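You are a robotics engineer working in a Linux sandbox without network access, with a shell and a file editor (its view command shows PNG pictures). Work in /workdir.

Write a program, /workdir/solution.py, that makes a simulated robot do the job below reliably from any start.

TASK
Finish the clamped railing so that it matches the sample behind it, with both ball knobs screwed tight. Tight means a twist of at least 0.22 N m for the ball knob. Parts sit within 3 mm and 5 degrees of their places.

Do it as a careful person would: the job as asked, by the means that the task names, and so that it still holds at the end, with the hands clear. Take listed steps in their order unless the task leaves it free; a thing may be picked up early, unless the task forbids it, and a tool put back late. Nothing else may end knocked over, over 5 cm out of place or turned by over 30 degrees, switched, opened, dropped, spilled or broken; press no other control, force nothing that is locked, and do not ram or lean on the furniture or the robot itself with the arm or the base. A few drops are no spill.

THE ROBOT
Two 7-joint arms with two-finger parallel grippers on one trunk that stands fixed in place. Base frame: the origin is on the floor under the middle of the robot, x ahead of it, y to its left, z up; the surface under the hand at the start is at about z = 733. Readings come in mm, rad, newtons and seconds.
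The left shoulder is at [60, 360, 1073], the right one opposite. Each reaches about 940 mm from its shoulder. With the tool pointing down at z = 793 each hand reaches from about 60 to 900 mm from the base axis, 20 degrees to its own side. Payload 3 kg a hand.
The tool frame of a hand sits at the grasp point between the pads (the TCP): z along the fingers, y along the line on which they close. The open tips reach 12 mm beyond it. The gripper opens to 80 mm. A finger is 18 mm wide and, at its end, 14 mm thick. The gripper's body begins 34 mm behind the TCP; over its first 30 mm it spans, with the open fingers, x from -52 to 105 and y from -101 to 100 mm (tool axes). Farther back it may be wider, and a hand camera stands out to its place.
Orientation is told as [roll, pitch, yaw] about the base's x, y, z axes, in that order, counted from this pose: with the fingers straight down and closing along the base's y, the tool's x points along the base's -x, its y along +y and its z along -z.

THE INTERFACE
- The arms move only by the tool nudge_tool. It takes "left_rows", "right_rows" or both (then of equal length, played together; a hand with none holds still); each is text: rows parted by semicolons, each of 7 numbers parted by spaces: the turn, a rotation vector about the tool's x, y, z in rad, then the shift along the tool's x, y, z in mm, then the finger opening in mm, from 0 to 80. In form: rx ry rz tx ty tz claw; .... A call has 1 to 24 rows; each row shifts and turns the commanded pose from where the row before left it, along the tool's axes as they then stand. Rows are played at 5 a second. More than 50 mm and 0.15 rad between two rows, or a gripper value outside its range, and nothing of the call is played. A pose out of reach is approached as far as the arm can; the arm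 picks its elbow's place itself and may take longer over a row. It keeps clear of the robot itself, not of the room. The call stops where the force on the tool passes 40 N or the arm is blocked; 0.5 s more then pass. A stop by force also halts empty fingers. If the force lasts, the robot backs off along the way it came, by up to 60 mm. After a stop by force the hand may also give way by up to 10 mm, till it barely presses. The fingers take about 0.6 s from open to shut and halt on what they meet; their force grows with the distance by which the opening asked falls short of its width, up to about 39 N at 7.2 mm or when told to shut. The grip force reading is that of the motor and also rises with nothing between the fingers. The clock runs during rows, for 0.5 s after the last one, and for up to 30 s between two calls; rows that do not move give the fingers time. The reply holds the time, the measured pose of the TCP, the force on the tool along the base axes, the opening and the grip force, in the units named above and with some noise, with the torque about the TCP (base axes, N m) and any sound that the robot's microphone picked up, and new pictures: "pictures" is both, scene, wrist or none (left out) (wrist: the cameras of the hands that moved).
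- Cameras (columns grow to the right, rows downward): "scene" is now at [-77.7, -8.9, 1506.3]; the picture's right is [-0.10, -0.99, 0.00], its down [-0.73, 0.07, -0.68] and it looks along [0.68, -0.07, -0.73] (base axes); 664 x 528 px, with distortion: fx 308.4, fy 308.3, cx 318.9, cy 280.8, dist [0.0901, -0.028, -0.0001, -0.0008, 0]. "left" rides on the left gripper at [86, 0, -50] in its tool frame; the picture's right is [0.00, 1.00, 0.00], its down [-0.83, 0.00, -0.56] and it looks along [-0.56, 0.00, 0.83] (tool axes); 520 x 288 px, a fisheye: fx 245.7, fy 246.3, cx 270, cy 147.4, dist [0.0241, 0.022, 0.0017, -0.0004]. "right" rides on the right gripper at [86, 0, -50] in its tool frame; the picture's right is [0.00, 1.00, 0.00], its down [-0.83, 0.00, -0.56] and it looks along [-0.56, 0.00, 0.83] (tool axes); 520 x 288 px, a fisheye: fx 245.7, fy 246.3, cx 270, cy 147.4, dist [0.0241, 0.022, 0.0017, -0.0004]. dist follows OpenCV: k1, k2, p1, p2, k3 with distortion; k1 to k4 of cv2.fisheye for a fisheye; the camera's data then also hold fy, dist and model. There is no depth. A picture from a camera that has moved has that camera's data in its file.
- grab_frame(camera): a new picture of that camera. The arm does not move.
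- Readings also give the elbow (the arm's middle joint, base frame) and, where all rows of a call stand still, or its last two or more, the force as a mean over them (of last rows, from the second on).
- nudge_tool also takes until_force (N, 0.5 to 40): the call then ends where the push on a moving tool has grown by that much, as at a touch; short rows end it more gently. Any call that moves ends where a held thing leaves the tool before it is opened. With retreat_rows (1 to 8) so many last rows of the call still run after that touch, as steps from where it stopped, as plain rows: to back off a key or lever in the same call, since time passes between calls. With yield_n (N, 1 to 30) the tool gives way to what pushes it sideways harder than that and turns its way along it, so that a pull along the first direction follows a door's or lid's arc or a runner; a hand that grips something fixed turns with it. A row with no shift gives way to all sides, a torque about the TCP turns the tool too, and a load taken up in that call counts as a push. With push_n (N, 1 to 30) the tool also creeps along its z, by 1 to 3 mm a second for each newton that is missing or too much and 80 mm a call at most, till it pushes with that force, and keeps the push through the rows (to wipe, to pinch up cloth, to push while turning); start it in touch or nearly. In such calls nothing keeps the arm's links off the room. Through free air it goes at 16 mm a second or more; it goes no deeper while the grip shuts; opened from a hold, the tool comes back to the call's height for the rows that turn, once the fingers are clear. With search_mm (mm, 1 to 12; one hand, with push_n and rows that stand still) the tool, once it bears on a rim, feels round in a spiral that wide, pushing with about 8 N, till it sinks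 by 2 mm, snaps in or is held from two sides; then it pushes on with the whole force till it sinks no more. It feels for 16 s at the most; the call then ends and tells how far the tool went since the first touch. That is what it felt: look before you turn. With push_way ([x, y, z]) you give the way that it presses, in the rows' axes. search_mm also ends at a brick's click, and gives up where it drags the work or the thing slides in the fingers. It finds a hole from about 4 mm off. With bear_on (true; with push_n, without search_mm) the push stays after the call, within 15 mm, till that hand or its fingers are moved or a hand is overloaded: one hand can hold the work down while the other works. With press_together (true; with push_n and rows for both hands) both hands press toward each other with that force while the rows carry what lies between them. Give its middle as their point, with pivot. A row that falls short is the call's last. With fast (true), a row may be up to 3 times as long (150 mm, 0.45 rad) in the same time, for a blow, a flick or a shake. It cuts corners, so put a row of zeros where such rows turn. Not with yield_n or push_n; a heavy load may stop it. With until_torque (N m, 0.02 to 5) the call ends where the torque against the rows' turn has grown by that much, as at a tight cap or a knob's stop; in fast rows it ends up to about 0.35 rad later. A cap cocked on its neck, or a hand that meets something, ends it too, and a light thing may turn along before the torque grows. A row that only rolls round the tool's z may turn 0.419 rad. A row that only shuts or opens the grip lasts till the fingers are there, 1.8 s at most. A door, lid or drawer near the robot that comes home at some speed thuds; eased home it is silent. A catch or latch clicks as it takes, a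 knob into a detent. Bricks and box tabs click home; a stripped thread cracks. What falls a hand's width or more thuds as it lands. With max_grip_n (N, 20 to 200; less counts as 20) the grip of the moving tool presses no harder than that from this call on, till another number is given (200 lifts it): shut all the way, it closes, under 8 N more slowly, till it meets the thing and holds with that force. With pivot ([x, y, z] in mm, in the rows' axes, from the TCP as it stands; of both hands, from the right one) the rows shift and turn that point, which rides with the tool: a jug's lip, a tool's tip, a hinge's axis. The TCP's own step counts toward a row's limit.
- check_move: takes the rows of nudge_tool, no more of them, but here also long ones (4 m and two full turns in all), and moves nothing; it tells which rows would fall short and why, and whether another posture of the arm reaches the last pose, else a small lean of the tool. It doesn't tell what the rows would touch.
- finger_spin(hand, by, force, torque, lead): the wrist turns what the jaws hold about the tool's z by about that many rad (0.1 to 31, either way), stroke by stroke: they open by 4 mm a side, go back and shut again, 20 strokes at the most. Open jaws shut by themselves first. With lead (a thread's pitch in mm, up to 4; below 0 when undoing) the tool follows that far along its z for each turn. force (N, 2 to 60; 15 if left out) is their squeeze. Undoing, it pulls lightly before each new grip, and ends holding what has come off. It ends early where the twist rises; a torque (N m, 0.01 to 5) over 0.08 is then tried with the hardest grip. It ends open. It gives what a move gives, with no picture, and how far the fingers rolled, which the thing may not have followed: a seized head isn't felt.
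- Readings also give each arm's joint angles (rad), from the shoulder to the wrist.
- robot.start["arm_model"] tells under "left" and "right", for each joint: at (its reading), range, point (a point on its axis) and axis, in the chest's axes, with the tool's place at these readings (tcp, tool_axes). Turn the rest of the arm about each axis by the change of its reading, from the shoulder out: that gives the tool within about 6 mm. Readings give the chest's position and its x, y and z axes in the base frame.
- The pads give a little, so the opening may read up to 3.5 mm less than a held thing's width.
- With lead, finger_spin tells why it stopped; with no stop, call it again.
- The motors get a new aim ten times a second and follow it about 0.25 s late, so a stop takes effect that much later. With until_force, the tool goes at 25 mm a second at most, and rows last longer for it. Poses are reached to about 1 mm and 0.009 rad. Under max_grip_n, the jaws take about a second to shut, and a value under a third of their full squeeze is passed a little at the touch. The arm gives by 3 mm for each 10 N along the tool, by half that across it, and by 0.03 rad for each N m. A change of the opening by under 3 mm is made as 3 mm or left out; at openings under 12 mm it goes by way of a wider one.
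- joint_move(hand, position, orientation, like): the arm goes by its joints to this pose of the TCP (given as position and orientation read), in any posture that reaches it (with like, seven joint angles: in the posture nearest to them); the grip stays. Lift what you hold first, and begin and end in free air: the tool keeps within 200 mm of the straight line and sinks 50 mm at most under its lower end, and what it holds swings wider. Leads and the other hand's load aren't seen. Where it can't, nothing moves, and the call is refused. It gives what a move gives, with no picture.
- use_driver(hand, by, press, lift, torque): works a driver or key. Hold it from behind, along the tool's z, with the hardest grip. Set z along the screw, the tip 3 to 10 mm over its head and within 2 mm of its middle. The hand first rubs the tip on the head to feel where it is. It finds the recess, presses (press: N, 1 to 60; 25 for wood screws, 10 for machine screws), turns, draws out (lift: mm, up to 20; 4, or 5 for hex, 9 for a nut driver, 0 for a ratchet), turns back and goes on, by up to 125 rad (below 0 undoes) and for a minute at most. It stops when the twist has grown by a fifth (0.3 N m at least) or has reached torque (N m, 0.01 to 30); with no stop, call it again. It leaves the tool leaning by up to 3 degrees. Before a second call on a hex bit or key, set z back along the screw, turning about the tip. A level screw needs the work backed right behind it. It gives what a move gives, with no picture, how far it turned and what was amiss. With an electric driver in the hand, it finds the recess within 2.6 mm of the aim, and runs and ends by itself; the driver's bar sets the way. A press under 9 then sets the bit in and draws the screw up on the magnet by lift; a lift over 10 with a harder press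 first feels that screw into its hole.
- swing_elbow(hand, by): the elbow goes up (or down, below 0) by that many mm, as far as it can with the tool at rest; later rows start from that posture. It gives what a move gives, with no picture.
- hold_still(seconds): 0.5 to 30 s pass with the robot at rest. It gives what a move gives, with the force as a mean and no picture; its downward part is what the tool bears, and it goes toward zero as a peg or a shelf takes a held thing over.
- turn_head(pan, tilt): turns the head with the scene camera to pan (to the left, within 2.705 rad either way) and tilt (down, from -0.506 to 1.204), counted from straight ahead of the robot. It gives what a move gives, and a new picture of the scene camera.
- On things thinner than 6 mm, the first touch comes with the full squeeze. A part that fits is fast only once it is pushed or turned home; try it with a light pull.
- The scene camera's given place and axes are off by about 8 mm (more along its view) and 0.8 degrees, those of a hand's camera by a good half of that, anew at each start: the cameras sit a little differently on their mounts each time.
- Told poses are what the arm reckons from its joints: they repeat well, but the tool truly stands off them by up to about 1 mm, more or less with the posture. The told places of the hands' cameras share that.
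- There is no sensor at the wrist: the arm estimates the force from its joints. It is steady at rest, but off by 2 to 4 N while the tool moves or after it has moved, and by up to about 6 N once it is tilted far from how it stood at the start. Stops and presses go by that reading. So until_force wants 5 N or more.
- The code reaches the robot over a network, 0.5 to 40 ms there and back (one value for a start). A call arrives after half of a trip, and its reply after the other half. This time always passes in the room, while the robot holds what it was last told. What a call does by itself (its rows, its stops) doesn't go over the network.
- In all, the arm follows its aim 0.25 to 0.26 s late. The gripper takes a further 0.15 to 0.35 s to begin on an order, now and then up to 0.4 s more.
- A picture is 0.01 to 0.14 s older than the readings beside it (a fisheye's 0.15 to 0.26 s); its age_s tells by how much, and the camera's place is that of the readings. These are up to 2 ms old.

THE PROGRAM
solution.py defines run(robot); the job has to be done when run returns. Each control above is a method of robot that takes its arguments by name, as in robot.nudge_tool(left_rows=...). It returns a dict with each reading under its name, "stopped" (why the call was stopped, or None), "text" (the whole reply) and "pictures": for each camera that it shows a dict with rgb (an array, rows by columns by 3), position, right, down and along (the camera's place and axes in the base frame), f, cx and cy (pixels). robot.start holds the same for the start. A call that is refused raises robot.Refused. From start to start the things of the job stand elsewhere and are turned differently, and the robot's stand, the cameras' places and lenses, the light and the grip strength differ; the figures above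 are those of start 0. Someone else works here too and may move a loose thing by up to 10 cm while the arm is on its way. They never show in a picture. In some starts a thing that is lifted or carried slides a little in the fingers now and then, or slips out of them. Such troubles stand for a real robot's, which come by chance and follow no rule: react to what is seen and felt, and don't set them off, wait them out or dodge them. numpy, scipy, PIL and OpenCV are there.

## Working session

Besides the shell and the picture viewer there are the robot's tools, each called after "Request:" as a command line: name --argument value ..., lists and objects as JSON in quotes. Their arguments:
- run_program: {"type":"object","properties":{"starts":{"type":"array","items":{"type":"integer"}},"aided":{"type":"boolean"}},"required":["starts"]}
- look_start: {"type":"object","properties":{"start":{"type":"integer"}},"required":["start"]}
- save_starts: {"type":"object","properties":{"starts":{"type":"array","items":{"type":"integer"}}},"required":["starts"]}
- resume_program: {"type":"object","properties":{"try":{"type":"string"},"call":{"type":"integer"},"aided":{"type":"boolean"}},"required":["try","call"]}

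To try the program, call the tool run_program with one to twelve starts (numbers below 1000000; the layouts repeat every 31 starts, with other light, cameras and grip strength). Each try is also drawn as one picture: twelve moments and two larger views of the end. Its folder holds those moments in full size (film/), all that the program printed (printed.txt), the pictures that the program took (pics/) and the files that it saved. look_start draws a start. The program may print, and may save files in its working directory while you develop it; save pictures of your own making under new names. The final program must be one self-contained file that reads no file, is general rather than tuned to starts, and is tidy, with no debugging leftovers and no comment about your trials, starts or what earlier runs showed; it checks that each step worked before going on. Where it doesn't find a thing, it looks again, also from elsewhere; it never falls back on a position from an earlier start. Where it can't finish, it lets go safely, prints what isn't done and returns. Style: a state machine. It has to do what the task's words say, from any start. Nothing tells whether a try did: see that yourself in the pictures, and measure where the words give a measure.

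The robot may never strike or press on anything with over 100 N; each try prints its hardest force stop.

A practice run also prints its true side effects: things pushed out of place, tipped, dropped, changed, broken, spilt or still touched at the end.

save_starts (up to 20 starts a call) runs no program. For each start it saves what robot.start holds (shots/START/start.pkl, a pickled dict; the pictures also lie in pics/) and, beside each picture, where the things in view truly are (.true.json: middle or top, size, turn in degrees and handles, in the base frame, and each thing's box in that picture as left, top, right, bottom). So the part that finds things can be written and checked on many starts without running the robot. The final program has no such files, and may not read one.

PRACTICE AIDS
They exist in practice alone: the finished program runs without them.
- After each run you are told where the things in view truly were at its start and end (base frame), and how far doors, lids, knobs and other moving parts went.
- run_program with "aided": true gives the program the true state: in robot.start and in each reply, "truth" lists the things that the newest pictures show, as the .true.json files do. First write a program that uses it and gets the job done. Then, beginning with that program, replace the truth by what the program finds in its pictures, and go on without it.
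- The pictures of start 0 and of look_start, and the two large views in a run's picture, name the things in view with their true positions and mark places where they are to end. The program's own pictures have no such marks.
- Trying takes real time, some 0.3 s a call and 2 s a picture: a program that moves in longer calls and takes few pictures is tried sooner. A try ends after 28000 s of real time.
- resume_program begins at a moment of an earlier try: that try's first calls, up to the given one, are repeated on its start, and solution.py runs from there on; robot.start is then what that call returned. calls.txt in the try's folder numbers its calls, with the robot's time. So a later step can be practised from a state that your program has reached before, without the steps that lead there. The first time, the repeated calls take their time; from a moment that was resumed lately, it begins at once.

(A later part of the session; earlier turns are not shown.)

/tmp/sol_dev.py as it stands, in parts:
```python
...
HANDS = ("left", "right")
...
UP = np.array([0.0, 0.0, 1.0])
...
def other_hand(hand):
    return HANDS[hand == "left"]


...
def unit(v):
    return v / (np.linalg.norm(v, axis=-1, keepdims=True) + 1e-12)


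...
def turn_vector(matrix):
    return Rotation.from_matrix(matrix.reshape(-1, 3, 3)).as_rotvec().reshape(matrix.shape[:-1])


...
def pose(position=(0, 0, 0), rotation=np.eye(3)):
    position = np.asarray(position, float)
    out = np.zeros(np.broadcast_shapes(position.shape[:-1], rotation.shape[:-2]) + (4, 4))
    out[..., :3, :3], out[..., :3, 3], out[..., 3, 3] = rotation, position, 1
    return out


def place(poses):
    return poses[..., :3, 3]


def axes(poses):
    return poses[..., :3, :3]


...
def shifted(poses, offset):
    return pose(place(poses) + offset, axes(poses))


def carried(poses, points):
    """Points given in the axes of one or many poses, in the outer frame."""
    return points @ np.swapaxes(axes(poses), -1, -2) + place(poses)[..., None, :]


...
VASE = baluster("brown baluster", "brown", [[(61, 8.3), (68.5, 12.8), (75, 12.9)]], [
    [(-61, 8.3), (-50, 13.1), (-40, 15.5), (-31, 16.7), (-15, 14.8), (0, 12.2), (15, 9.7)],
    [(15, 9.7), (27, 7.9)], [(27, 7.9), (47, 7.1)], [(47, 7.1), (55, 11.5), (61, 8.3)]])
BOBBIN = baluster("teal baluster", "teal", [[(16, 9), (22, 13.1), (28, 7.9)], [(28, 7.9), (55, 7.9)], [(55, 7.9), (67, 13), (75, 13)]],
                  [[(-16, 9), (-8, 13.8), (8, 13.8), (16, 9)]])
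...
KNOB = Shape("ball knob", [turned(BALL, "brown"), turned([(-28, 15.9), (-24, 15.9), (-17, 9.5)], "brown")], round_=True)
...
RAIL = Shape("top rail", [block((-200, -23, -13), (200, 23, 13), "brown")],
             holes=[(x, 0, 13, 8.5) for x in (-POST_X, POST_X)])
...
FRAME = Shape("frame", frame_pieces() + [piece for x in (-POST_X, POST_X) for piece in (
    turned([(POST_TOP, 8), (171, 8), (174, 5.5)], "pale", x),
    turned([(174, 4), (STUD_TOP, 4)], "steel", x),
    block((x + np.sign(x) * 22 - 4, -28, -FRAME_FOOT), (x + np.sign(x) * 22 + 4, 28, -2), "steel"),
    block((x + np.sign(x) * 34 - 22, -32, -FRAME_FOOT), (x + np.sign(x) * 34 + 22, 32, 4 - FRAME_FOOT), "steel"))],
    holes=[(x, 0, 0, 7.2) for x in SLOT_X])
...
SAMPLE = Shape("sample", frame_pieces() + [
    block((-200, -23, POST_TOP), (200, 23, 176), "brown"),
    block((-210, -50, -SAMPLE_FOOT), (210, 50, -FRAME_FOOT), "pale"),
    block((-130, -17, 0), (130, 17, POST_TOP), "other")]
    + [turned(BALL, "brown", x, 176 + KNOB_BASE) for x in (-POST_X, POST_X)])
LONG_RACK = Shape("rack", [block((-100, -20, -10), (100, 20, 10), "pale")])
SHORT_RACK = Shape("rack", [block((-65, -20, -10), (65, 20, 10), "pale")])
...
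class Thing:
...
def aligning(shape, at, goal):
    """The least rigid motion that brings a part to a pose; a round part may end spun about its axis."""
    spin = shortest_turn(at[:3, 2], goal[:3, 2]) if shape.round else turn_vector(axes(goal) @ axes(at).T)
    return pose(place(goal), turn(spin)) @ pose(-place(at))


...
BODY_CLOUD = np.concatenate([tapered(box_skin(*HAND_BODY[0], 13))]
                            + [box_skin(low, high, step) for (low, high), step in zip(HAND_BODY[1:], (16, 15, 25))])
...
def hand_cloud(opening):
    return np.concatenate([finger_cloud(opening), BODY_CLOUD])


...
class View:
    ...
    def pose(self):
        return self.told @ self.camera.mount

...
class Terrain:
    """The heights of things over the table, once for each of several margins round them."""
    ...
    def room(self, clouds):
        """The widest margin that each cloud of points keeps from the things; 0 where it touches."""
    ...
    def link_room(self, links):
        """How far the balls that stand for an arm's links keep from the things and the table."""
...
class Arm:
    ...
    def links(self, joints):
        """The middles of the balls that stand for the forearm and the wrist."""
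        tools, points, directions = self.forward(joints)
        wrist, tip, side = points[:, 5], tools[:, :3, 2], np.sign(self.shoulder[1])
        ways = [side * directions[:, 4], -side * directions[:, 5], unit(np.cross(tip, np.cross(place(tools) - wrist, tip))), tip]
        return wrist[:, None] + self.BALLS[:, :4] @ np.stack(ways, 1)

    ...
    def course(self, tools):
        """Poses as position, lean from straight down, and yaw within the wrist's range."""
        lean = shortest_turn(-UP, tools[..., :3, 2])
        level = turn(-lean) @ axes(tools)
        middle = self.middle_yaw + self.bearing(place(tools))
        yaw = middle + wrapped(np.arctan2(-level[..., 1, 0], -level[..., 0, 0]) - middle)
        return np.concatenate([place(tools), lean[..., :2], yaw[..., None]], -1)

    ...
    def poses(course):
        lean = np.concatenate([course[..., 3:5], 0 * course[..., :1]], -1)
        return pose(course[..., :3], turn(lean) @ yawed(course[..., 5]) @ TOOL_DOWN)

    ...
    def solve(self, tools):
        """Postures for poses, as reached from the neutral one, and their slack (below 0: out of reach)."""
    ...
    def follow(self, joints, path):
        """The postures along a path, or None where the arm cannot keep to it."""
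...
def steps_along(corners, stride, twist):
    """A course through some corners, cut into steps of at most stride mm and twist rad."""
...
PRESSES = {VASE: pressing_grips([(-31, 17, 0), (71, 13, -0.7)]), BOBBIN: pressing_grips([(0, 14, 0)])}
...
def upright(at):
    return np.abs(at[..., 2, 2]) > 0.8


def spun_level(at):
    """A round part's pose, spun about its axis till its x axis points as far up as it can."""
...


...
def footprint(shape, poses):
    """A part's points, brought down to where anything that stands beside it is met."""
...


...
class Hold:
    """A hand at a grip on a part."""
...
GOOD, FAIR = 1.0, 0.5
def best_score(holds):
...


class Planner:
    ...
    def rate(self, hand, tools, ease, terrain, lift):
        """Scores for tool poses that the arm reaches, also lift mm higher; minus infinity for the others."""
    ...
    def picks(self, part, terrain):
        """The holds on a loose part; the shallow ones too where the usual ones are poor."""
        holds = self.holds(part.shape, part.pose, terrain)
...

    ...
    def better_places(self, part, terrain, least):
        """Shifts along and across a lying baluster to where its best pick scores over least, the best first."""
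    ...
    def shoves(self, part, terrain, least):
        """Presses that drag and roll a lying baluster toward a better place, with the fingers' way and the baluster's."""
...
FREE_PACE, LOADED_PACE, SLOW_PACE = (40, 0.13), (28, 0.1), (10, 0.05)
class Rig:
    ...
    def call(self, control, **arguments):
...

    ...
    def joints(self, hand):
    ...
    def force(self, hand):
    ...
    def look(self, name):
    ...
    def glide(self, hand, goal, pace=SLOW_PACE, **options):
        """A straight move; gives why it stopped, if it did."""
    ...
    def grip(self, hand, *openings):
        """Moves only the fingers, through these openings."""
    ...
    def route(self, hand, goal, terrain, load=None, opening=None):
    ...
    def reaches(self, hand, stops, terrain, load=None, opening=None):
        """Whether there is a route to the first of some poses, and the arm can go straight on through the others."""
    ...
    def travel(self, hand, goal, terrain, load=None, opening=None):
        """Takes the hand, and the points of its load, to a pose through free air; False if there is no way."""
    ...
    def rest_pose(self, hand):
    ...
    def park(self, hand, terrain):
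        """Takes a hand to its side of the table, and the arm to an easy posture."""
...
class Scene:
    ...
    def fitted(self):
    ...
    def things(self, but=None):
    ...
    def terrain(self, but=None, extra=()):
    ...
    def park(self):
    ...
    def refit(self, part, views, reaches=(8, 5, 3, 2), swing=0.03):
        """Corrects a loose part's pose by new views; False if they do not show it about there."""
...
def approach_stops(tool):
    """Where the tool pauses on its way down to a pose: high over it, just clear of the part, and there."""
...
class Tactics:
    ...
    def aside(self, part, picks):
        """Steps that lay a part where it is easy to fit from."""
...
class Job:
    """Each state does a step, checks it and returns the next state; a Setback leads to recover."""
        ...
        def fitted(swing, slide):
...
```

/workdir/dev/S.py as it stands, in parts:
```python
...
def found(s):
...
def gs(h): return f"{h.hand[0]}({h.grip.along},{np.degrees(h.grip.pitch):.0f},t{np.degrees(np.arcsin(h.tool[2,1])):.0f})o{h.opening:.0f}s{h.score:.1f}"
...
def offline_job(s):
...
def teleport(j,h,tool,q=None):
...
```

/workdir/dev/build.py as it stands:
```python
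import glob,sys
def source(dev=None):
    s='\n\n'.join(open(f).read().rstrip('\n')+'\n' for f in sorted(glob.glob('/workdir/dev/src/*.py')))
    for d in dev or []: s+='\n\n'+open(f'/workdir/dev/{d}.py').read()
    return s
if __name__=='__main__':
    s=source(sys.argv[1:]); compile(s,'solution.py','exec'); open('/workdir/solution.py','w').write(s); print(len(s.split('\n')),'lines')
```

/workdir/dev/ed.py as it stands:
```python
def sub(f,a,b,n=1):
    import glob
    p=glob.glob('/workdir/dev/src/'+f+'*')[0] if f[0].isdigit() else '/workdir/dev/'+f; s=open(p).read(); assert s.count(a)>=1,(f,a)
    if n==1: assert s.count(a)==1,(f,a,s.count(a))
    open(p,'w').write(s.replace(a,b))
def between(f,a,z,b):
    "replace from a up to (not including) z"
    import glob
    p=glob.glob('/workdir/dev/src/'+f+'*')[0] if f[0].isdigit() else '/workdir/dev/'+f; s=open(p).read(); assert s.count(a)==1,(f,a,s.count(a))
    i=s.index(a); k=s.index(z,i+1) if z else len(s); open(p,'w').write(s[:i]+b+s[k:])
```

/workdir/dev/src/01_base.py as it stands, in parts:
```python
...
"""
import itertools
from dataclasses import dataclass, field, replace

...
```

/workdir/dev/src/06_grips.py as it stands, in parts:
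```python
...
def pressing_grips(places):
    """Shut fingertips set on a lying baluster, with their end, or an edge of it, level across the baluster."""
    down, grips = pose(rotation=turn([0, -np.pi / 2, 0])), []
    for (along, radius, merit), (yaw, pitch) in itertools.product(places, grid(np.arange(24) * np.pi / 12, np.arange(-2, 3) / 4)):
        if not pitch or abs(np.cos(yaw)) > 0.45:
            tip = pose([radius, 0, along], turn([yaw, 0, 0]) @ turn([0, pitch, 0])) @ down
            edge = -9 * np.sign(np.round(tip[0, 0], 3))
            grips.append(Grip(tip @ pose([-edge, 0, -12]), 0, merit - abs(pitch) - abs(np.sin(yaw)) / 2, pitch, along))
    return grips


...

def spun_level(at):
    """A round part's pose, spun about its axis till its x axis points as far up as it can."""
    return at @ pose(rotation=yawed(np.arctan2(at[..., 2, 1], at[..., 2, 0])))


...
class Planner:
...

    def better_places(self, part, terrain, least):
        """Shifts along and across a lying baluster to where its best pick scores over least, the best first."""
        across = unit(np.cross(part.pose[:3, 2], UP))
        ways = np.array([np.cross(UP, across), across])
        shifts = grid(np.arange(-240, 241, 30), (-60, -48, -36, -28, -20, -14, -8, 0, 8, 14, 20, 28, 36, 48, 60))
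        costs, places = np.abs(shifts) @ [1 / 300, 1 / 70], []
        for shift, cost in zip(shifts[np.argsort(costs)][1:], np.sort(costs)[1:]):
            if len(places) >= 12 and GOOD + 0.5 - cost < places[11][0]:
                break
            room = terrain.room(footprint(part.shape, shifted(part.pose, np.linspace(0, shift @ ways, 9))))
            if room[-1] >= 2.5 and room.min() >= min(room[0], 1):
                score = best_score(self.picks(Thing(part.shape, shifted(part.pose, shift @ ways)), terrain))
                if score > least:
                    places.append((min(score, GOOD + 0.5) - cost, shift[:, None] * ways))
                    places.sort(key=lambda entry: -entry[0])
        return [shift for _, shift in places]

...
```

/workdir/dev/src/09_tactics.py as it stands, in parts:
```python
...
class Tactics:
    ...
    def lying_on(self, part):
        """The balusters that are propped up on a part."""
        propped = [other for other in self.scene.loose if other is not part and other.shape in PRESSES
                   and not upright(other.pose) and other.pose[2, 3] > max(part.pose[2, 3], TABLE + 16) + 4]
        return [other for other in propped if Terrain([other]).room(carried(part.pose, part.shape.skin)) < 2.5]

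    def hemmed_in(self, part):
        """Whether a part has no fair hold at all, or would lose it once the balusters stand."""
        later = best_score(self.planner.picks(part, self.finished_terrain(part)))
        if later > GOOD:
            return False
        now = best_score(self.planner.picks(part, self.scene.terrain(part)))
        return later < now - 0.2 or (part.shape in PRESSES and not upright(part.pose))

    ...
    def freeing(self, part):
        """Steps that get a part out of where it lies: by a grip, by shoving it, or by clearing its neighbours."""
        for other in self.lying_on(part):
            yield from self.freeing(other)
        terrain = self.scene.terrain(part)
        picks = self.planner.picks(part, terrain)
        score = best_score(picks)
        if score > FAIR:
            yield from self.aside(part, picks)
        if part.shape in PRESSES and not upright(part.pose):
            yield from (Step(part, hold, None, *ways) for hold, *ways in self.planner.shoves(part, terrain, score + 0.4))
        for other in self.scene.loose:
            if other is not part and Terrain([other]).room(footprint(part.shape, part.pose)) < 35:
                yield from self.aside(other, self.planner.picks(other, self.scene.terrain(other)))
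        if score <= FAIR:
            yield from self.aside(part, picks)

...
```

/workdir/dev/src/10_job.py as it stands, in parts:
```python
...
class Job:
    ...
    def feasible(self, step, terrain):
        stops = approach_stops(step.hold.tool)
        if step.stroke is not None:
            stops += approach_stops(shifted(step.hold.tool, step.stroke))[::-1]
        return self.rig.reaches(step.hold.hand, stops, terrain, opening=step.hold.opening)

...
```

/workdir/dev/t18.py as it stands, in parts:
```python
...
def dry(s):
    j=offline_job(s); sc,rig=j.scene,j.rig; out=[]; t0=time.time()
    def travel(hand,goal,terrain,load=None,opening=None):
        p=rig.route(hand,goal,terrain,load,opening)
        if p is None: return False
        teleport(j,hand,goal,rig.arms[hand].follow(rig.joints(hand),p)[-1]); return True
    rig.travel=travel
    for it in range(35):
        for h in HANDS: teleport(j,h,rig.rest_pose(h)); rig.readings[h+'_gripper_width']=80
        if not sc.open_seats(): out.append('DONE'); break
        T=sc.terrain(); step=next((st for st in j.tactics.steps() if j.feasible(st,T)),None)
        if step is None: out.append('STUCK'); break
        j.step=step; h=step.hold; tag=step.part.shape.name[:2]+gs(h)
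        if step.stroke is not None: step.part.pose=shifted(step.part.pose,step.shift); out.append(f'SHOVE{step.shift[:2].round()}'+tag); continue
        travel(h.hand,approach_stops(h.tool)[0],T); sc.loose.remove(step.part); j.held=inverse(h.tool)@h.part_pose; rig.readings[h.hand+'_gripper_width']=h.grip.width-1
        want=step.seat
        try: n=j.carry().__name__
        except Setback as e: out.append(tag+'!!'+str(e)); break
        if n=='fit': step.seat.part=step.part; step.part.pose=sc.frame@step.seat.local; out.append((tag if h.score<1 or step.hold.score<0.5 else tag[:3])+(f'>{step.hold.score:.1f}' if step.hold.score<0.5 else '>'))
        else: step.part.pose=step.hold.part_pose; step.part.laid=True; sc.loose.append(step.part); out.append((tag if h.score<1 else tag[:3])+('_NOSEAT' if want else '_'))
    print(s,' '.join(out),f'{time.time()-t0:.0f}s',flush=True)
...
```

View /workdir/dev/a.png

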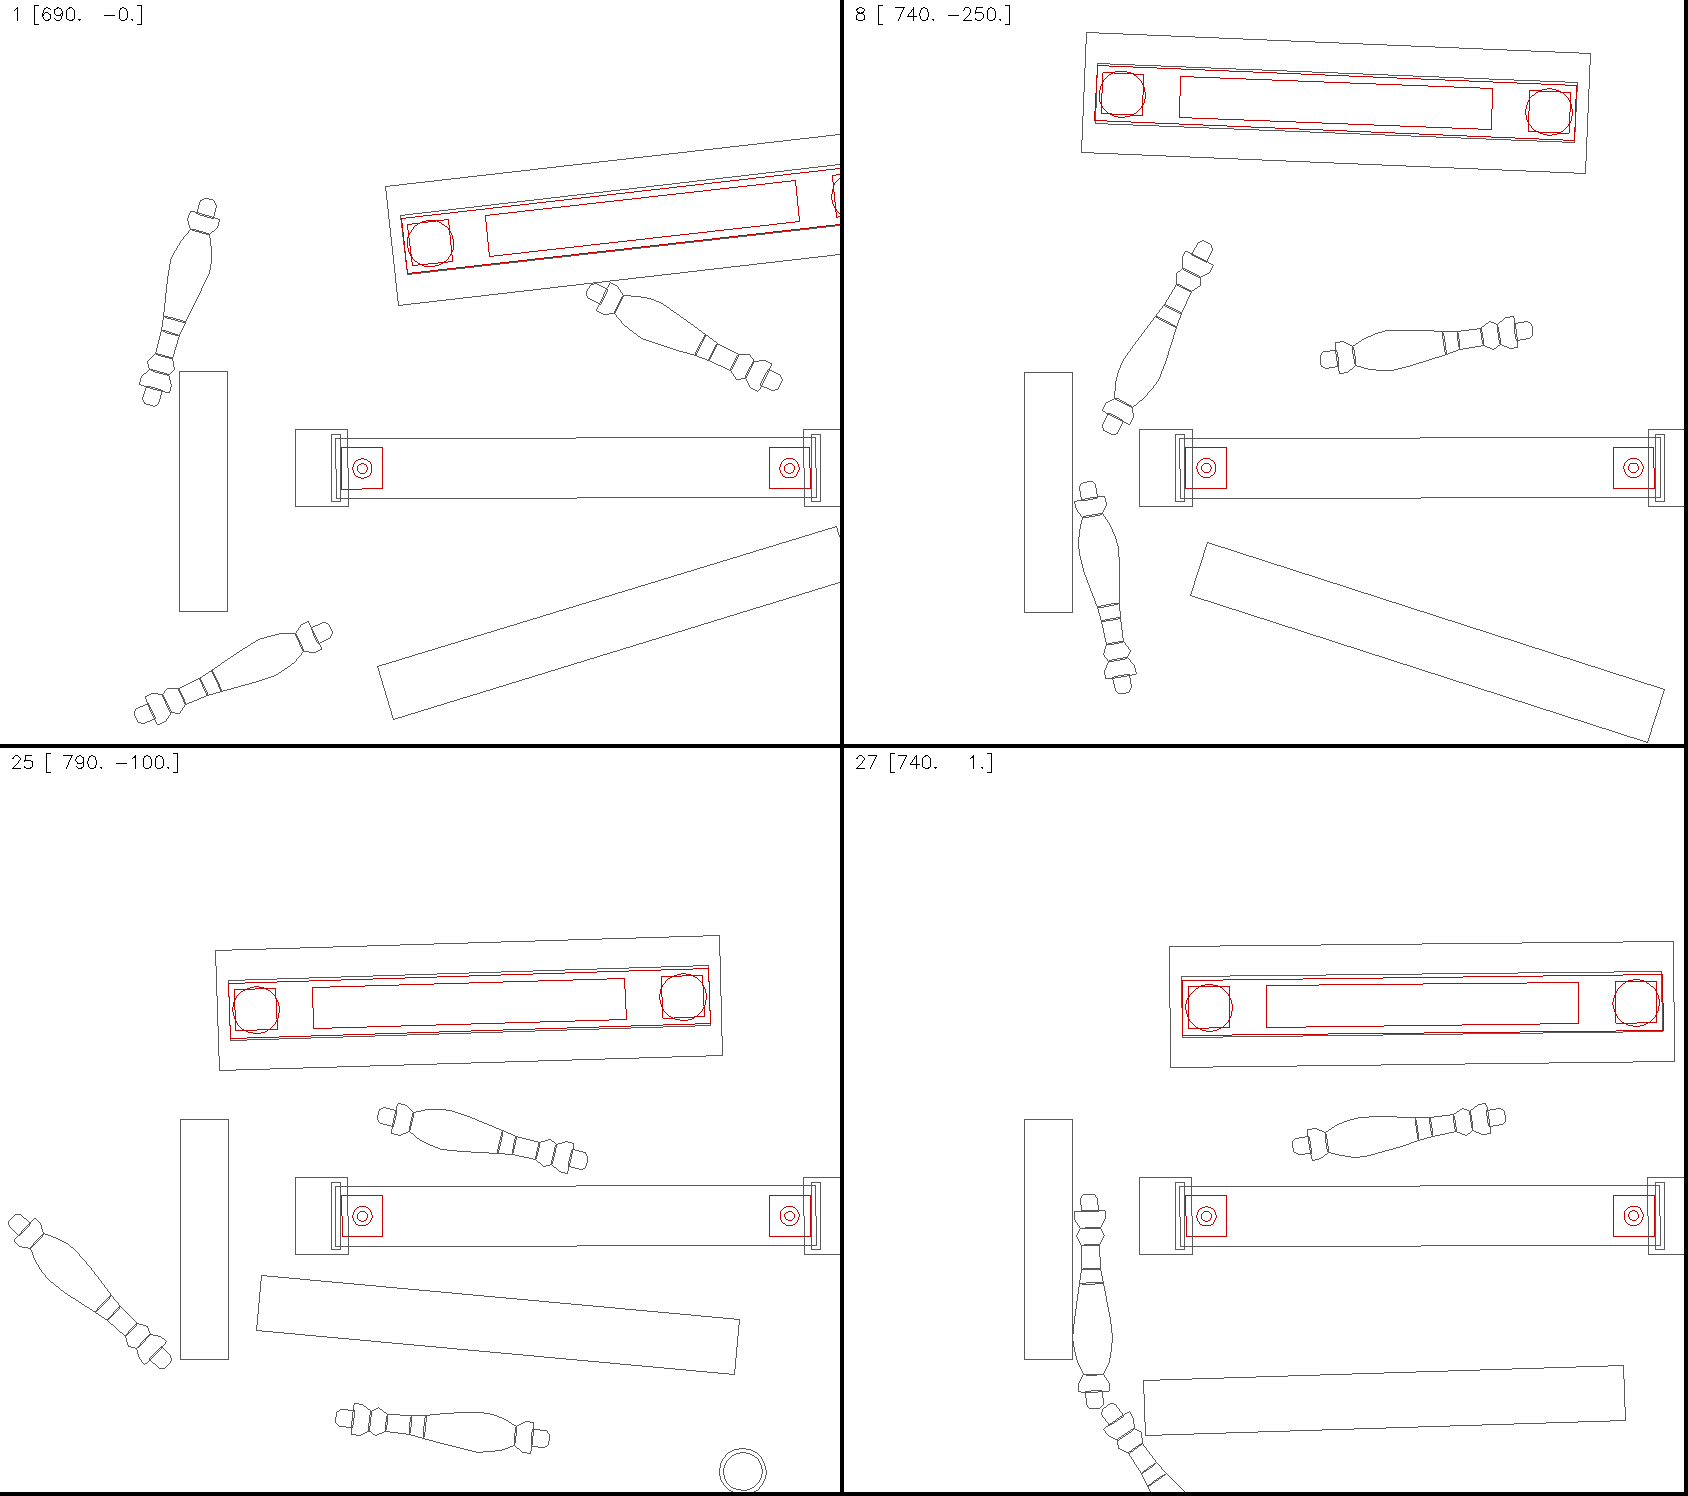

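```bash
cd /workdir/dev; export OMP_NUM_THREADS=1 OPENBLAS_NUM_THREADS=1
python3 - <<'E'
from S import *
th=found(27)
import base64
names={FRAME:'FRAME',SAMPLE:'SAMPLE',VASE:'VASE',BOBBIN:'BOBBIN',KNOB:'KNOB',RAIL:'RAIL',LONG_RACK:'LONG_RACK',SHORT_RACK:'SHORT_RACK'}
s="TH=["+",".join(f"Thing({names[t.shape]},np.array({t.pose.round(5).tolist()}))" for t in th)+"]\n"
s+='''
np.set_printoptions(suppress=True,linewidth=200,precision=1)
def run(robot):
    j=Job(robot); sc,rig=j.scene,j.rig; sc.frame=TH[0].pose; sc.surveyed=True
    sc.fixtures=[t for t in TH if t.shape in(FRAME,SAMPLE,LONG_RACK,SHORT_RACK)]; sc.loose=[t for t in TH if t not in sc.fixtures]
    sc.park()
    part=max((t for t in sc.loose if t.shape is VASE),key=lambda t:t.pose[0,3])
    def true(hand):
        r=rig.call('grab_frame',camera=hand)
        c=[np.array(t['centre']) for t in r['truth'] if t['name'].startswith('brown')] if isinstance(r['truth'],list) else [np.array(t['centre']) for t in r['truth']['things'] if t['name'].startswith('brown')]
        return min(c,key=lambda p:np.linalg.norm(p-place(part.pose)))
    for along,pitch,drag,roll,depth in [(-31,0,30,0,1.5),(-31,0,-30,0,3),(-31,0,0,10,2),(-31,0,0,-10,2),(71,0,-25,0,2),(71,0,25,0,2),(-31,.5,25,0,2),(-31,.5,-25,0,2),(71,.5,-25,0,2),(71,0,0,8,2)]:
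        T=sc.terrain(part); grips=[g for g in PRESSES[VASE] if g.along==along and abs(g.pitch)==pitch]
        tools=spun_level(part.pose)@np.array([g.tool for g in grips])
        a=unit(part.pose[:3,2]*[1,1,0]); c=np.cross(a,UP); stroke=drag*a+2*roll*c
        tools=shifted(tools,-roll*c/2); ease=np.minimum(T.room(carried(tools,hand_cloud(0))),T.room(carried(shifted(tools,stroke),hand_cloud(0))))
        opts=sorted([(-min(s1,s2),h,k) for h in HANDS for k,(s1,s2) in enumerate(zip(j.planner.rate(h,tools,ease,T,35),j.planner.rate(h,shifted(tools,stroke),ease,T,35))) if min(s1,s2)>-np.inf])
        for sco,h,k in opts:
            if h!='left' and along==-31: continue
            if np.linalg.norm(place(rig.tool(other_hand(h)))-place(rig.rest_pose(other_hand(h))))>20: rig.park(other_hand(h),sc.terrain())
            if rig.reaches(h,approach_stops(tools[k]),sc.terrain(),opening=0): break
        else: print('none',along,pitch); continue
        tool=tools[k]; rig.travel(h,approach_stops(tool)[0],sc.terrain(),opening=0); p0=true(h)
        rig.glide(h,shifted(tool,5*UP),until_force=15); f0=rig.force(h)
        st=rig.glide(h,shifted(tool,-7*UP),(1.5,.05),until_force=8); z=place(rig.tool(h))-place(tool); f1=rig.force(h)
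        rig.glide(h,shifted(rig.aims[h],-depth*UP)); f2=rig.force(h); s0=place(rig.tool(h))
        st2=rig.glide(h,shifted(rig.aims[h],stroke),(4,.05),until_force=18); f3=rig.force(h); went=place(rig.tool(h))-s0
        rig.glide(h,shifted(rig.aims[h],8*UP),(2,.05)); rig.glide(h,shifted(rig.aims[h],85*UP)); p1=true(h)
        print(along,pitch,drag,roll,depth,h,'y.c',round(abs(tool[:3,1]@c),2),bool(st),z,f0,f1,f2,f3,bool(st2),'went',round(went@a,1),round(went@c,1),'part',round((p1-p0)@a,1),round((p1-p0)@c,1))
        if not sc.refit(Thing(VASE,part.pose),[rig.look(h)]): pass
        part.pose=shifted(part.pose,p1-p0); old=part.pose; ok=sc.refit(part,[rig.look(h)],(20,13,8,5,3,2),.2); print('   turned',ok,np.degrees(turn_vector(axes(aligning(VASE,old,part.pose)))[2]).round(1)); part.pose=pose(p1,axes(part.pose))
'''
open('tail_drag.py','w').write(s)
E
python3 build.py tail_drag; python3 -c "
import json; print(json.load(open('/workdir/shots/27/pics/000_scene.true.json'))['things'][0])"; grep -n truth tail_*.py t*.py | head
```

```text
2119 lines
{'name': 'brown vase baluster', 'centre': [668.0, 274.0, 749.0], 'size': [34.0, 34.0, 178.0], 'yaw': 92.0, 'tilt': 92, 'foot_top_z': [726.0, 771.0], 'box': [246, 270, 262, 307]}
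tail_collect.py:3:    rig=Rig(robot); st=robot.start; tr=st['truth']
tail_drag.py:11:        c=[np.array(t['centre']) for t in r['truth'] if t['name'].startswith('brown')] if isinstance(r['truth'],list) else [np.array(t['centre']) for t in r['truth']['things'] if t['name'].startswith('brown')]
t10.py:4:    rig,V=load_views(s); F,parts,fixed=truth(s); vs=[v for t,n,v,r in V]
t14.py:2:rig,V=load_views(6); F,parts,fixed=truth(6); vs=[v for t,n,v,r in V]
t4.py:5:    F,parts,fixed=truth(s); P=Planner(arms_of(start(s))); t0=time.time()
t5.py:3:    rig,V=load_views(s); F,parts,fixed=truth(s)
t6.py:9:    rig,V=load_views(s); F,parts,fixed=truth(s); V=V[1:]
t7.py:5:    rig,V=load_views(s); F,parts,fixed=truth(s); V=V[1:]
t8.py:8:    rig,V=load_views(s); F,parts,fixed=truth(s); vs=[v for t,n,v,r in V]; t0=time.time()
t9.py:2:rig,V=load_views(0); F,parts,fixed=truth(0); vs=[v for t,n,v,r in V]
```

Request:
run_program --starts '[27]' --aided true

```text
start 27: the program ran to its end; ended at 48 s after 27 calls; force stops 0; side effects: none; picture: runs/020_start27/film.png
truly, at the start (base frame, mm): brown vase baluster middle [668.0, 274.0, 749.0], turned 92.0 degrees; teal bobbin baluster middle [710.0, -310.0, 828.0], turned -90.0 degrees; brown vase baluster middle [508.0, 210.0, 749.0], turned 125.0 degrees; teal bobbin baluster middle [780.0, -310.0, 828.0], turned -90.0 degrees; brown vase baluster middle [811.0, 18.0, 749.0], turned 9.0 degrees; top rail middle [586.0, 30.0, 746.0], turned -88.0 degrees; ball knob middle [616.0, -264.0, 757.0], turned -95.0 degrees; ball knob middle [601.0, -362.0, 757.0], turned -142.0 degrees
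truly, at the end (base frame, mm): brown vase baluster middle [668.0, 274.0, 749.0], turned 92.0 degrees; teal bobbin baluster middle [710.0, -310.0, 828.0], turned -90.0 degrees; brown vase baluster middle [508.0, 210.0, 749.0], turned 125.0 degrees; teal bobbin baluster middle [780.0, -310.0, 828.0], turned -90.0 degrees; brown vase baluster middle [810.0, 16.0, 749.0], turned 8.0 degrees; top rail middle [586.0, 30.0, 746.0], turned -88.0 degrees; ball knob middle [616.0, -264.0, 757.0], turned -95.0 degrees; ball knob middle [601.0, -362.0, 757.0], turned -142.0 degrees; finished railing sample middle [916.0, -2.0, 892.0], turned -89.0 degrees
none -31 0
none -31 0
none -31 0
none -31 0
none 71 0
none 71 0
-31 0.5 25 0 2 left y.c 0.5 True [0.6 0.  0.2] [ 5.2 -1.7  2.1] [ 4.3 -0.4  0.6] [ 4.3 -0.3  3. ] [0.6 0.5 4. ] False went 23.9 0.1 part 22.1 1.2
   turned True -0.1
-31 0.5 -25 0 2 left y.c 0.5 True [ 0.8  0.8 -0.2] [ 2.  -1.6 -1.3] [ 2.  -0.3  0.2] [1.7 0.9 2.8] [ 3.  -2.9  4.2] False went -24.1 0.0 part -20.2 0.1
   turned True 0.2
none 71 0.5
none 71 0
```

```bash
cd /workdir/dev; export OMP_NUM_THREADS=1 OPENBLAS_NUM_THREADS=1
cat > t37.py <<'E'
from S import *
j=offline_job(1); sc,rig=j.scene,j.rig
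for h in HANDS: teleport(j,h,rig.rest_pose(h))
part=[t for t in sc.loose if t.shape is VASE and t.pose[1,3]<0][0]; T=sc.terrain(part)
t0=time.time(); p=j.planner.picks(part,T); print(time.time()-t0,[gs(h) for h in p])
n=0
for hold,stroke,shift in j.planner.shoves(part,T,-np.inf):
    stops=approach_stops(hold.tool); stops+=approach_stops(shifted(hold.tool,stroke))[::-1]; TT=sc.terrain(); arm=rig.arms[hold.hand]
    path=rig.route(hold.hand,stops[0],TT,None,0); ls=arm.poses(steps_along(arm.course(np.array(stops)),*SLOW_PACE))
    print(gs(hold),hold.tool[:3,2],hold.tool[:3,1],stroke,shift,path is not None,TT.room(carried(ls,BODY_CLOUD)),f'{time.time()-t0:.0f}')
    n+=1
    if n>8: break
E
python3 t37.py
```

```text
0.09468841552734375 []
r(-31,-14,t2)o0s0.7 [ 0.26  0.05 -0.96] [-0.06  1.    0.04] [-12.05  11.65   0.  ] [-4.91  8.06  0.  ] True [12. 12. 12. 12. 12. 12. 12. 12. 12. 12. 12. 12. 20. 20. 20. 20. 20. 20. 20. 20. 20. 20.] 3
r(-31,-14,t2)o0s0.7 [ 0.26  0.05 -0.96] [-0.06  1.    0.04] [-10.71  14.33   0.  ] [-3.56 10.74  0.  ] True [12. 12. 12. 12. 12. 12. 12. 12. 12. 12. 12. 12. 20. 20. 20. 20. 20. 20. 20. 20. 20. 20.] 4
r(-31,-14,t2)o0s0.7 [ 0.26  0.05 -0.96] [-0.06  1.    0.04] [-9.81 16.12  0.  ] [-2.66 12.53  0.  ] True [12. 12. 12. 12. 12. 12. 12. 12. 12. 12. 12. 12. 20. 20. 20. 20. 20. 20. 20. 20. 20. 20.] 4
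```

```bash
cd /workdir/dev; export OMP_NUM_THREADS=1 OPENBLAS_NUM_THREADS=1
cat >> t37.py <<'E'
P=arm.follow(rig.joints(hold.hand),np.concatenate([path,ls])); print(None if P is None else TT.link_room(arm.links(P)).round()); print(P[-12] if P is not None else '',arm.solve(hold.tool[None]))
print(TT.link_room(arm.links(arm.solve(ls)[0])).round())
E
python3 t37.py | tail -5
```

```text
r(-31,-14,t2)o0s0.7 [ 0.26  0.05 -0.96] [-0.06  1.    0.04] [-9.81 16.12  0.  ] [-2.66 12.53  0.  ] True [12. 12. 12. 12. 12. 12. 12. 12. 12. 12. 12. 12. 20. 20. 20. 20. 20. 20. 20. 20. 20. 20.] 4
[456. 431. 408. 388. 371. 356. 346. 334. 317. 303. 294. 289. 288. 259. 231. 205. 180. 158. 124.  91.  59.  46.  45.  39.  31.  24.  16.  10.   4.  -1.  -4.  -7.  -0.   7.   9.  12.  16.  21.  26.
  33.  40.  47.  53.  54.]
[ 0.16  1.19  0.37  1.06 -0.58  0.71  0.6 ] (array([[ 0.39,  1.16, -0.03,  1.07, -0.04,  0.65,  0.36]]), array([0.45]))
[45. 45. 40. 33. 27. 22. 18. 14. 12.  9. 16. 23. 25. 27. 30. 34. 39. 44. 50. 53. 53. 54.]
```

```bash
cd /workdir/dev; export OMP_NUM_THREADS=1 OPENBLAS_NUM_THREADS=1
cp -r src /tmp/src_v3
python3 - <<'E'
from ed import *
sub('01',"import itertools\n","import functools\nimport heapq\nimport itertools\n")
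sub('06',"np.arange(-2, 3) / 4)):","np.arange(-4, 5) / 4)):")
between('06',"    def better_places(",None,'''
class Shoving:
    """Plans how fingertips that press on a lying baluster bring it to a better place.

    The baluster slides lengthwise with them, and rolls crosswise by half of their way.
    Its places are cells, counted in steps along and across it.
    """
    CELL, SPAN, COSTS = np.array([[20], [7]]), np.array([16, 12]), np.array([0.06, 0.1])

    def __init__(self, planner, part, terrain):
        self.planner, self.part, self.terrain, self.grips = planner, part, terrain, PRESSES[part.shape]
        self.tools = spun_level(part.pose) @ np.array([grip.tool for grip in self.grips])
        across = unit(np.cross(part.pose[:3, 2], UP))
        self.ways = self.CELL * np.array([np.cross(UP, across), across])
        crosswise = np.abs(self.tools[:, :3, 1] @ across)
        self.tracks = np.where([grip.pitch == 0 for grip in self.grips], 10 + 6 * crosswise, 16 * crosswise)
        self.jam, self.presses = functools.cache(self.jam), functools.cache(self.presses)

    def moved(self, cell):
        return shifted(self.part.pose, cell @ self.ways)

    def jam(self, cell):
        """How many of the baluster's points would be close to other things."""
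        return (self.terrain.room(footprint(self.part.shape, self.moved(cell))[:, None]) < 2.5).sum()

    def rate(self, tools):
        ease = np.minimum(self.terrain.room(carried(tools, hand_cloud(0))), 12)
        return np.array([self.planner.rate(hand, tools, ease * (ease > 1), self.terrain, 35) for hand in HANDS])

    def presses(self, cell):
        """The score of each hand with each press."""
        return self.rate(shifted(self.tools, cell @ self.ways)) + [grip.merit for grip in self.grips]

    def paths(self, least):
        """Chains of cells to where the best pick scores over least, the most worthwhile first."""
        queue, done = [(0.0, True, ((0, 0),))], set()
        while queue:
            cost, going_on, path = heapq.heappop(queue)
            cell = path[-1]
            if not going_on:
                yield np.array(path)
            elif cell not in done:
                done.add(cell)
                score = best_score(self.planner.picks(Thing(self.part.shape, self.moved(cell)), self.terrain))
                if score > least and any(cell):
                    heapq.heappush(queue, (cost + 2 * max(GOOD + 0.5 - score, 0), False, path))
                for step in itertools.product((-1, 0, 1), repeat=2):
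                    beside = (cell[0] + step[0], cell[1] + step[1])
                    if beside not in done and (np.abs(beside) <= self.SPAN).all() and self.jam(beside) <= self.jam(cell):
                        able = self.tracks >= abs(step[1]) * self.CELL[1]
                        press = np.minimum(self.presses(cell), self.presses(beside))[:, able].max()
                        if press > -np.inf:
                            toil = np.abs(step) @ self.COSTS * (1 + max(GOOD - press, 0) / 2)
                            heapq.heappush(queue, (cost + toil, True, path + (beside,)))

    def strokes(self, path):
        """Holds that go along all of a path, each with the fingers' way from there and the baluster's shift."""
        rolls = path[:, 1] - (path[:, 1].max() + path[:, 1].min()) / 2
        way = path @ self.ways + rolls[:, None] * self.ways[1]
        scores = np.min([self.presses(tuple(cell)) for cell in path], axis=0)
        able = np.flatnonzero((self.tracks >= np.ptp(rolls) * self.CELL[1]) & (scores > -np.inf).any(0))
        if len(able):
            scores = np.min([scores[:, able]] + [self.rate(shifted(self.tools[able], shift)) for shift in way], axis=0)
            for h, k in zip(*np.unravel_index(np.argsort(-scores, axis=None)[:10], scores.shape)):
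                if scores[h, k] > -np.inf:
                    hold = Hold(HANDS[h], self.grips[able[k]], self.part.pose, shifted(self.tools[able[k]], way[0]), 0, scores[h, k])
                    yield hold, way[1:] - way[0], path[-1] @ self.ways

    def first_strokes(self, least):
        """The strokes with which a way to a better place can begin, the best ways and the longest strokes first."""
        tried = set()
        for path in itertools.islice(self.paths(least), 12):
            for count in range(min(len(path), 6), 1, -1):
                if path[:count].tobytes() not in tried:
                    tried.add(path[:count].tobytes())
                    yield from self.strokes(path[:count])
''')
sub('09',"self.planner.shoves(part, terrain, score + 0.4))","Shoving(self.planner, part, terrain).first_strokes(score + 0.4))")
sub('10',"stops += approach_stops(shifted(step.hold.tool, step.stroke))[::-1]","stops += [*shifted(step.hold.tool, step.stroke), shifted(step.hold.tool, step.stroke[-1] + 93 * UP)]")
E
sed -i 's/SHOVE{step.shift\[:2\].round()}/SHOVE{step.shift[:2].round()}/' t18.py
(timeout 550 python3 t18.py 1 8 > /tmp/o1.txt 2>&1 &) ; timeout 550 python3 t18.py 25 27; cat /tmp/o1.txt
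```

```text
25 tor_ brl_ brr> brr_ brl> ter> ter> STUCK 63s
27 brl(-71,0,t0)o34s0.9_ SHOVE[-12.  79.]brl(71,43,t-2)o0s-0.8 SHOVE[-2. 60.]brl(71,43,t-2)o0s-1.5 SHOVE[-3. 20.]brl(-31,57,t-0)o0s-0.3 brl> brr_ brr> brl_ brr> ter> ter> tor> bar> bar_ bal> DONE 60s
1 SHOVE[-6.  3.]brl(-31,43,t-2)o0s0.3 SHOVE[-6.  3.]brl(-31,43,t-2)o0s0.4 SHOVE[-4. 24.]brr(71,29,t-1)o0s-0.8 SHOVE[-6.  3.]brr(-31,-14,t2)o0s1.8 brr(0,0,t-6)o36s0.6_ brl> brl> brl_ brl> ter> ter> tol> bar> bal> DONE 46s
8 brr_ SHOVE[-39.  12.]brl(-31,43,t2)o0s0.8 SHOVE[-3. -6.]brl(-31,-29,t-2)o0s1.2 SHOVE[-3. -6.]brl(-31,-29,t-2)o0s0.9 brr_ SHOVE[-60.  15.]brr(-31,57,t1)o0s0.6 brr> brr> brl_ brr> ter> ter> tor> bar> bar> DONE 58s
```

```bash
cd /workdir/dev; export OMP_NUM_THREADS=1 OPENBLAS_NUM_THREADS=1
cat > t37.py <<'E'
from S import *
s=int(sys.argv[1]); j=offline_job(s); sc,rig=j.scene,j.rig
for h in HANDS: teleport(j,h,rig.rest_pose(h))
part=max([t for t in sc.loose if t.shape is VASE],key=lambda t:t.pose[0,3]); sc.loose=[part]; T=sc.terrain(part)
S_=Shoving(j.planner,part,T); print(place(part.pose),S_.ways)
for r in range(-8,9):
    line=''
    for d in range(-14,15):
        jam=S_.jam((d,r))
        if jam>S_.jam((0,0)): line+='   .  '; continue
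        p=S_.presses((d,r)).max(); k=best_score(j.planner.picks(Thing(VASE,S_.moved((d,r))),T))
        line+=(f'{p:3.0f}' if p>-9 else '  x')+('/'+f'{k:<2.0f}' if k>-9 else '   ')
    print(f'{r:3d}',line)
E
python3 t37.py 25
```

```text
[855.2  -21.93 748.61] [[ -4.43 -19.5    0.  ]
 [ -6.83   1.55   0.  ]]
 -8    .     .     .     .     .     .     .     .     .     .     .     .     .     .     .     .     .     .     .    x    -1     0    -1     0    -1     1     1/-0  1/1    .  
 -7    .     .     .     .     .     .     .     .     .     .     .     .     .     .     .     .     .     .   -1    -0     0     0     1     0    -1     0     1/-0  1/1    .  
 -6    .     .     .     .     .     .     .     .     .     .     .     .     .     .     .     .   -1    -0     0     0     0     0     1     1    -0     0     1/0   1/1    .  
 -5    .     .     .     .     .     .     .     .     .     .     .     .     .     .     .   -1    -0     0     0     0     0     1     2     1     1      .     .     .     .  
 -4    .     .     .     .     .     .     .     .     .     .     .     .     .     .   -1    -1     0     1     0     0     1     1     2      .     .     .     .     .     .  
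 -3    .     .     .     .     .     .     .     .     .     .     .     .   -1    -1    -0     0     0     1     0     1     1     2      .     .     .     .     .     .     .  
 -2    .     .     .     .     .     .     .     .     .     .     .   -1    -1    -0     1     1     1     1     1     1      .     .     .     .     .     .     .     .     .  
 -1    .     .     .     .     .     .     .     .     .    x     x    -0    -0     1     1     1     1     1     1      .     .     .     .     .     .     .     .     .     .  
  0    .     .     .     .     .     .     .     .    x     x     x     0     1     1     1     1     1      .     .     .     .     .     .     .     .     .     .     .     .  
  1   1/0   1/0   1/0   1/0    .     .   -0     x     x     x     x    -0    -0     0     1    -0      .     .     .     .     .     .     .     .     .     .     .     .     .  
  2   1/0   1/1   1/1   1/0  -0/1   0     0     x     x     x     x    -0    -0     0      .     .     .     .     .     .     .     .     .     .     .     .     .     .     .  
  3    .    1/1   1/1    .     .     .     .    x     x     x     x    -1    -0      .     .     .     .     .     .     .     .     .     .     .     .     .     .     .     .  
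  4    .     .     .     .     .     .     .     .    x     x     x      .     .     .     .     .     .     .     .     .     .     .     .     .     .     .     .     .     .  
  5    .     .     .     .     .     .     .     .     .     .     .     .     .     .     .     .     .     .     .     .     .     .     .     .     .     .     .     .     .  
  6    .     .     .     .     .     .     .     .     .     .     .     .     .     .     .     .     .     .     .     .     .     .     .     .     .     .     .     .     .  
  7    .     .     .     .     .     .     .     .     .     .     .     .     .     .     .     .     .     .     .     .     .     .     .     .     .     .     .     .     .  
  8    .     .     .     .     .     .     .     .     .     .     .     .     .     .     .     .     .     .     .     .     .     .     .     .     .     .     .     .     .  
```

```bash
cd /workdir/dev; export OMP_NUM_THREADS=1 OPENBLAS_NUM_THREADS=1
cat > t38.py <<'E'
from S import *
s=int(sys.argv[1]); j=offline_job(s); sc,rig=j.scene,j.rig
for h in HANDS: teleport(j,h,rig.rest_pose(h))
part=max([t for t in sc.loose if t.shape is VASE],key=lambda t:t.pose[0,3]); T=sc.terrain(part)
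print([(t.shape.name,place(t.pose)) for t in sc.loose])
S_=Shoving(j.planner,part,T); t0=time.time()
for p in itertools.islice(S_.paths(-np.inf),3): print(p.tolist(),f'{time.time()-t0:.0f}')
for r in range(-8,4):
    line=''
    for d in range(-14,15):
        jam=S_.jam((d,r))
        if jam>S_.jam((0,0)): line+='   .  '; continue
        p=S_.presses((d,r)).max(); k=best_score(j.planner.picks(Thing(VASE,S_.moved((d,r))),T))
        line+=(f'{p:3.0f}' if p>-9 else '  x')+('/'+f'{k:<2.0f}' if k>-9 else '   ')
    print(f'{r:3d}',line)
E
python3 t38.py 25
```

```text
[('teal baluster', array([ 760.23, -410.41,  828.12])), ('teal baluster', array([ 830.53, -409.91,  828.01])), ('brown baluster', array([727.62, 305.17, 749.49])), ('brown baluster', array([613.38,  11.4 , 748.91])), ('brown baluster', array([855.2 , -21.93, 748.61])), ('top rail', array([699.37, -34.38, 745.88])), ('ball knob', array([ 632.72, -490.17,  761.09])), ('ball knob', array([ 577.46, -238.8 ,  760.98]))]
 -8    .     .     .     .     .     .     .     .     .     .     .     .     .     .     .     .     .     .     .    x    -1     0    -1     0     x     x     x     x      .  
 -7    .     .     .     .     .     .     .     .     .     .     .     .     .     .     .     .     .     .   -1    -0     0     0     1     0    -1     x     x     x      .  
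 -6    .     .     .     .     .     .     .     .     .     .     .     .     .     .     .     .   -1    -0     0     0     0     0     1     1    -0     0     x     x      .  
 -5    .     .     .     .     .     .     .     .     .     .     .     .     .     .     .   -1    -0     0     0     0     0     1     2     1     1      .     .     .     .  
 -4    .     .     .     .     .     .     .     .     .     .     .     .     .     .   -1    -1     0     1     0     0     1     1     2      .     .     .     .     .     .  
 -3    .     .     .     .     .     .     .     .     .     .     .     .   -1    -1    -0     0     0     1     0     1     1     2      .     .     .     .     .     .     .  
 -2    .     .     .     .     .     .     .     .     .     .     .   -1    -1    -0     1     1     1     1     1     1      .     .     .     .     .     .     .     .     .  
 -1    .     .     .     .     .     .     .     .     .    x     x    -0    -0     1     1     1     1     1     1      .     .     .     .     .     .     .     .     .     .  
  0    .     .     .     .     .     .     .     .    x     x     x     0     1     1     1     1     1      .     .     .     .     .     .     .     .     .     .     .     .  
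  1   1/0   1/0   1/0   1/0    .     .   -0     x     x     x     x    -0    -0     0     1    -0      .     .     .     .     .     .     .     .     .     .     .     .     .  
  2   1/0   1/1   1/1   1/0  -0/1   0     0     x     x     x     x    -0    -0     0      .     .     .     .     .     .     .     .     .     .     .     .     .     .     .  
  3    .    1/1   1/1    .     .     .     .    x     x     x     x    -1    -0      .     .     .     .     .     .     .     .     .     .     .     .     .     .     .     .  
```

```bash
cd /workdir/dev; export OMP_NUM_THREADS=1 OPENBLAS_NUM_THREADS=1
python3 - <<'E'
from ed import *
sub('06','''def spun_level(at):''','''def rolls(part):
    return part.shape in PRESSES and not upright(part.pose)


def spun_level(at):''')
sub('06',"rolls = path[:, 1] - (path[:, 1].max() + path[:, 1].min()) / 2\n        way = path @ self.ways + rolls[:, None] * self.ways[1]",
 "rolled = path[:, 1] - (path[:, 1].max() + path[:, 1].min()) / 2\n        way = path @ self.ways + rolled[:, None] * self.ways[1]")
sub('06',"np.ptp(rolls)","np.ptp(rolled)")
sub('09',"""other is not part and other.shape in PRESSES
                   and not upright(other.pose) and other.pose[2, 3] >""","""other is not part and rolls(other)
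                   and other.pose[2, 3] >""")
sub('09',"or (part.shape in PRESSES and not upright(part.pose))","or rolls(part)")
sub('09',"        if part.shape in PRESSES and not upright(part.pose):\n","        if rolls(part):\n")
sub('09','''        for other in self.scene.loose:
            if other is not part and Terrain([other]).room(footprint(part.shape, part.pose)) < 35:
                yield from self.aside(other, self.planner.picks(other, self.scene.terrain(other)))
''','''        for other in self.in_the_way(part):
            yield from self.aside(other, self.planner.picks(other, self.scene.terrain(other)))
''')
sub('09','''    def hemmed_in(''','''    def in_the_way(self, part):
        """The loose parts beside a part, and beside the shoves and the hold that would be best without them."""
        bare, places = Terrain(self.scene.fixtures + self.scene.fitted()), part.pose[None]
        if rolls(part) and best_score(self.planner.picks(part, bare)) <= FAIR:
            shoving = Shoving(self.planner, part, bare)
            places = shoving.moved(next(shoving.paths(-np.inf), np.zeros((1, 2))))
        holds = self.planner.picks(Thing(part.shape, places[-1]), bare)[:1]
        cloud = np.concatenate([*footprint(part.shape, places)] + [carried(h.tool, hand_cloud(h.opening)) for h in holds])
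        return [other for other in self.scene.loose if other is not part and Terrain([other]).room(cloud) < 35]

    def hemmed_in(''')
E
timeout 550 python3 t18.py 25
```

```text
25 tor_ brl_ brr> brr_ brl> ter> ter> STUCK 104s
```

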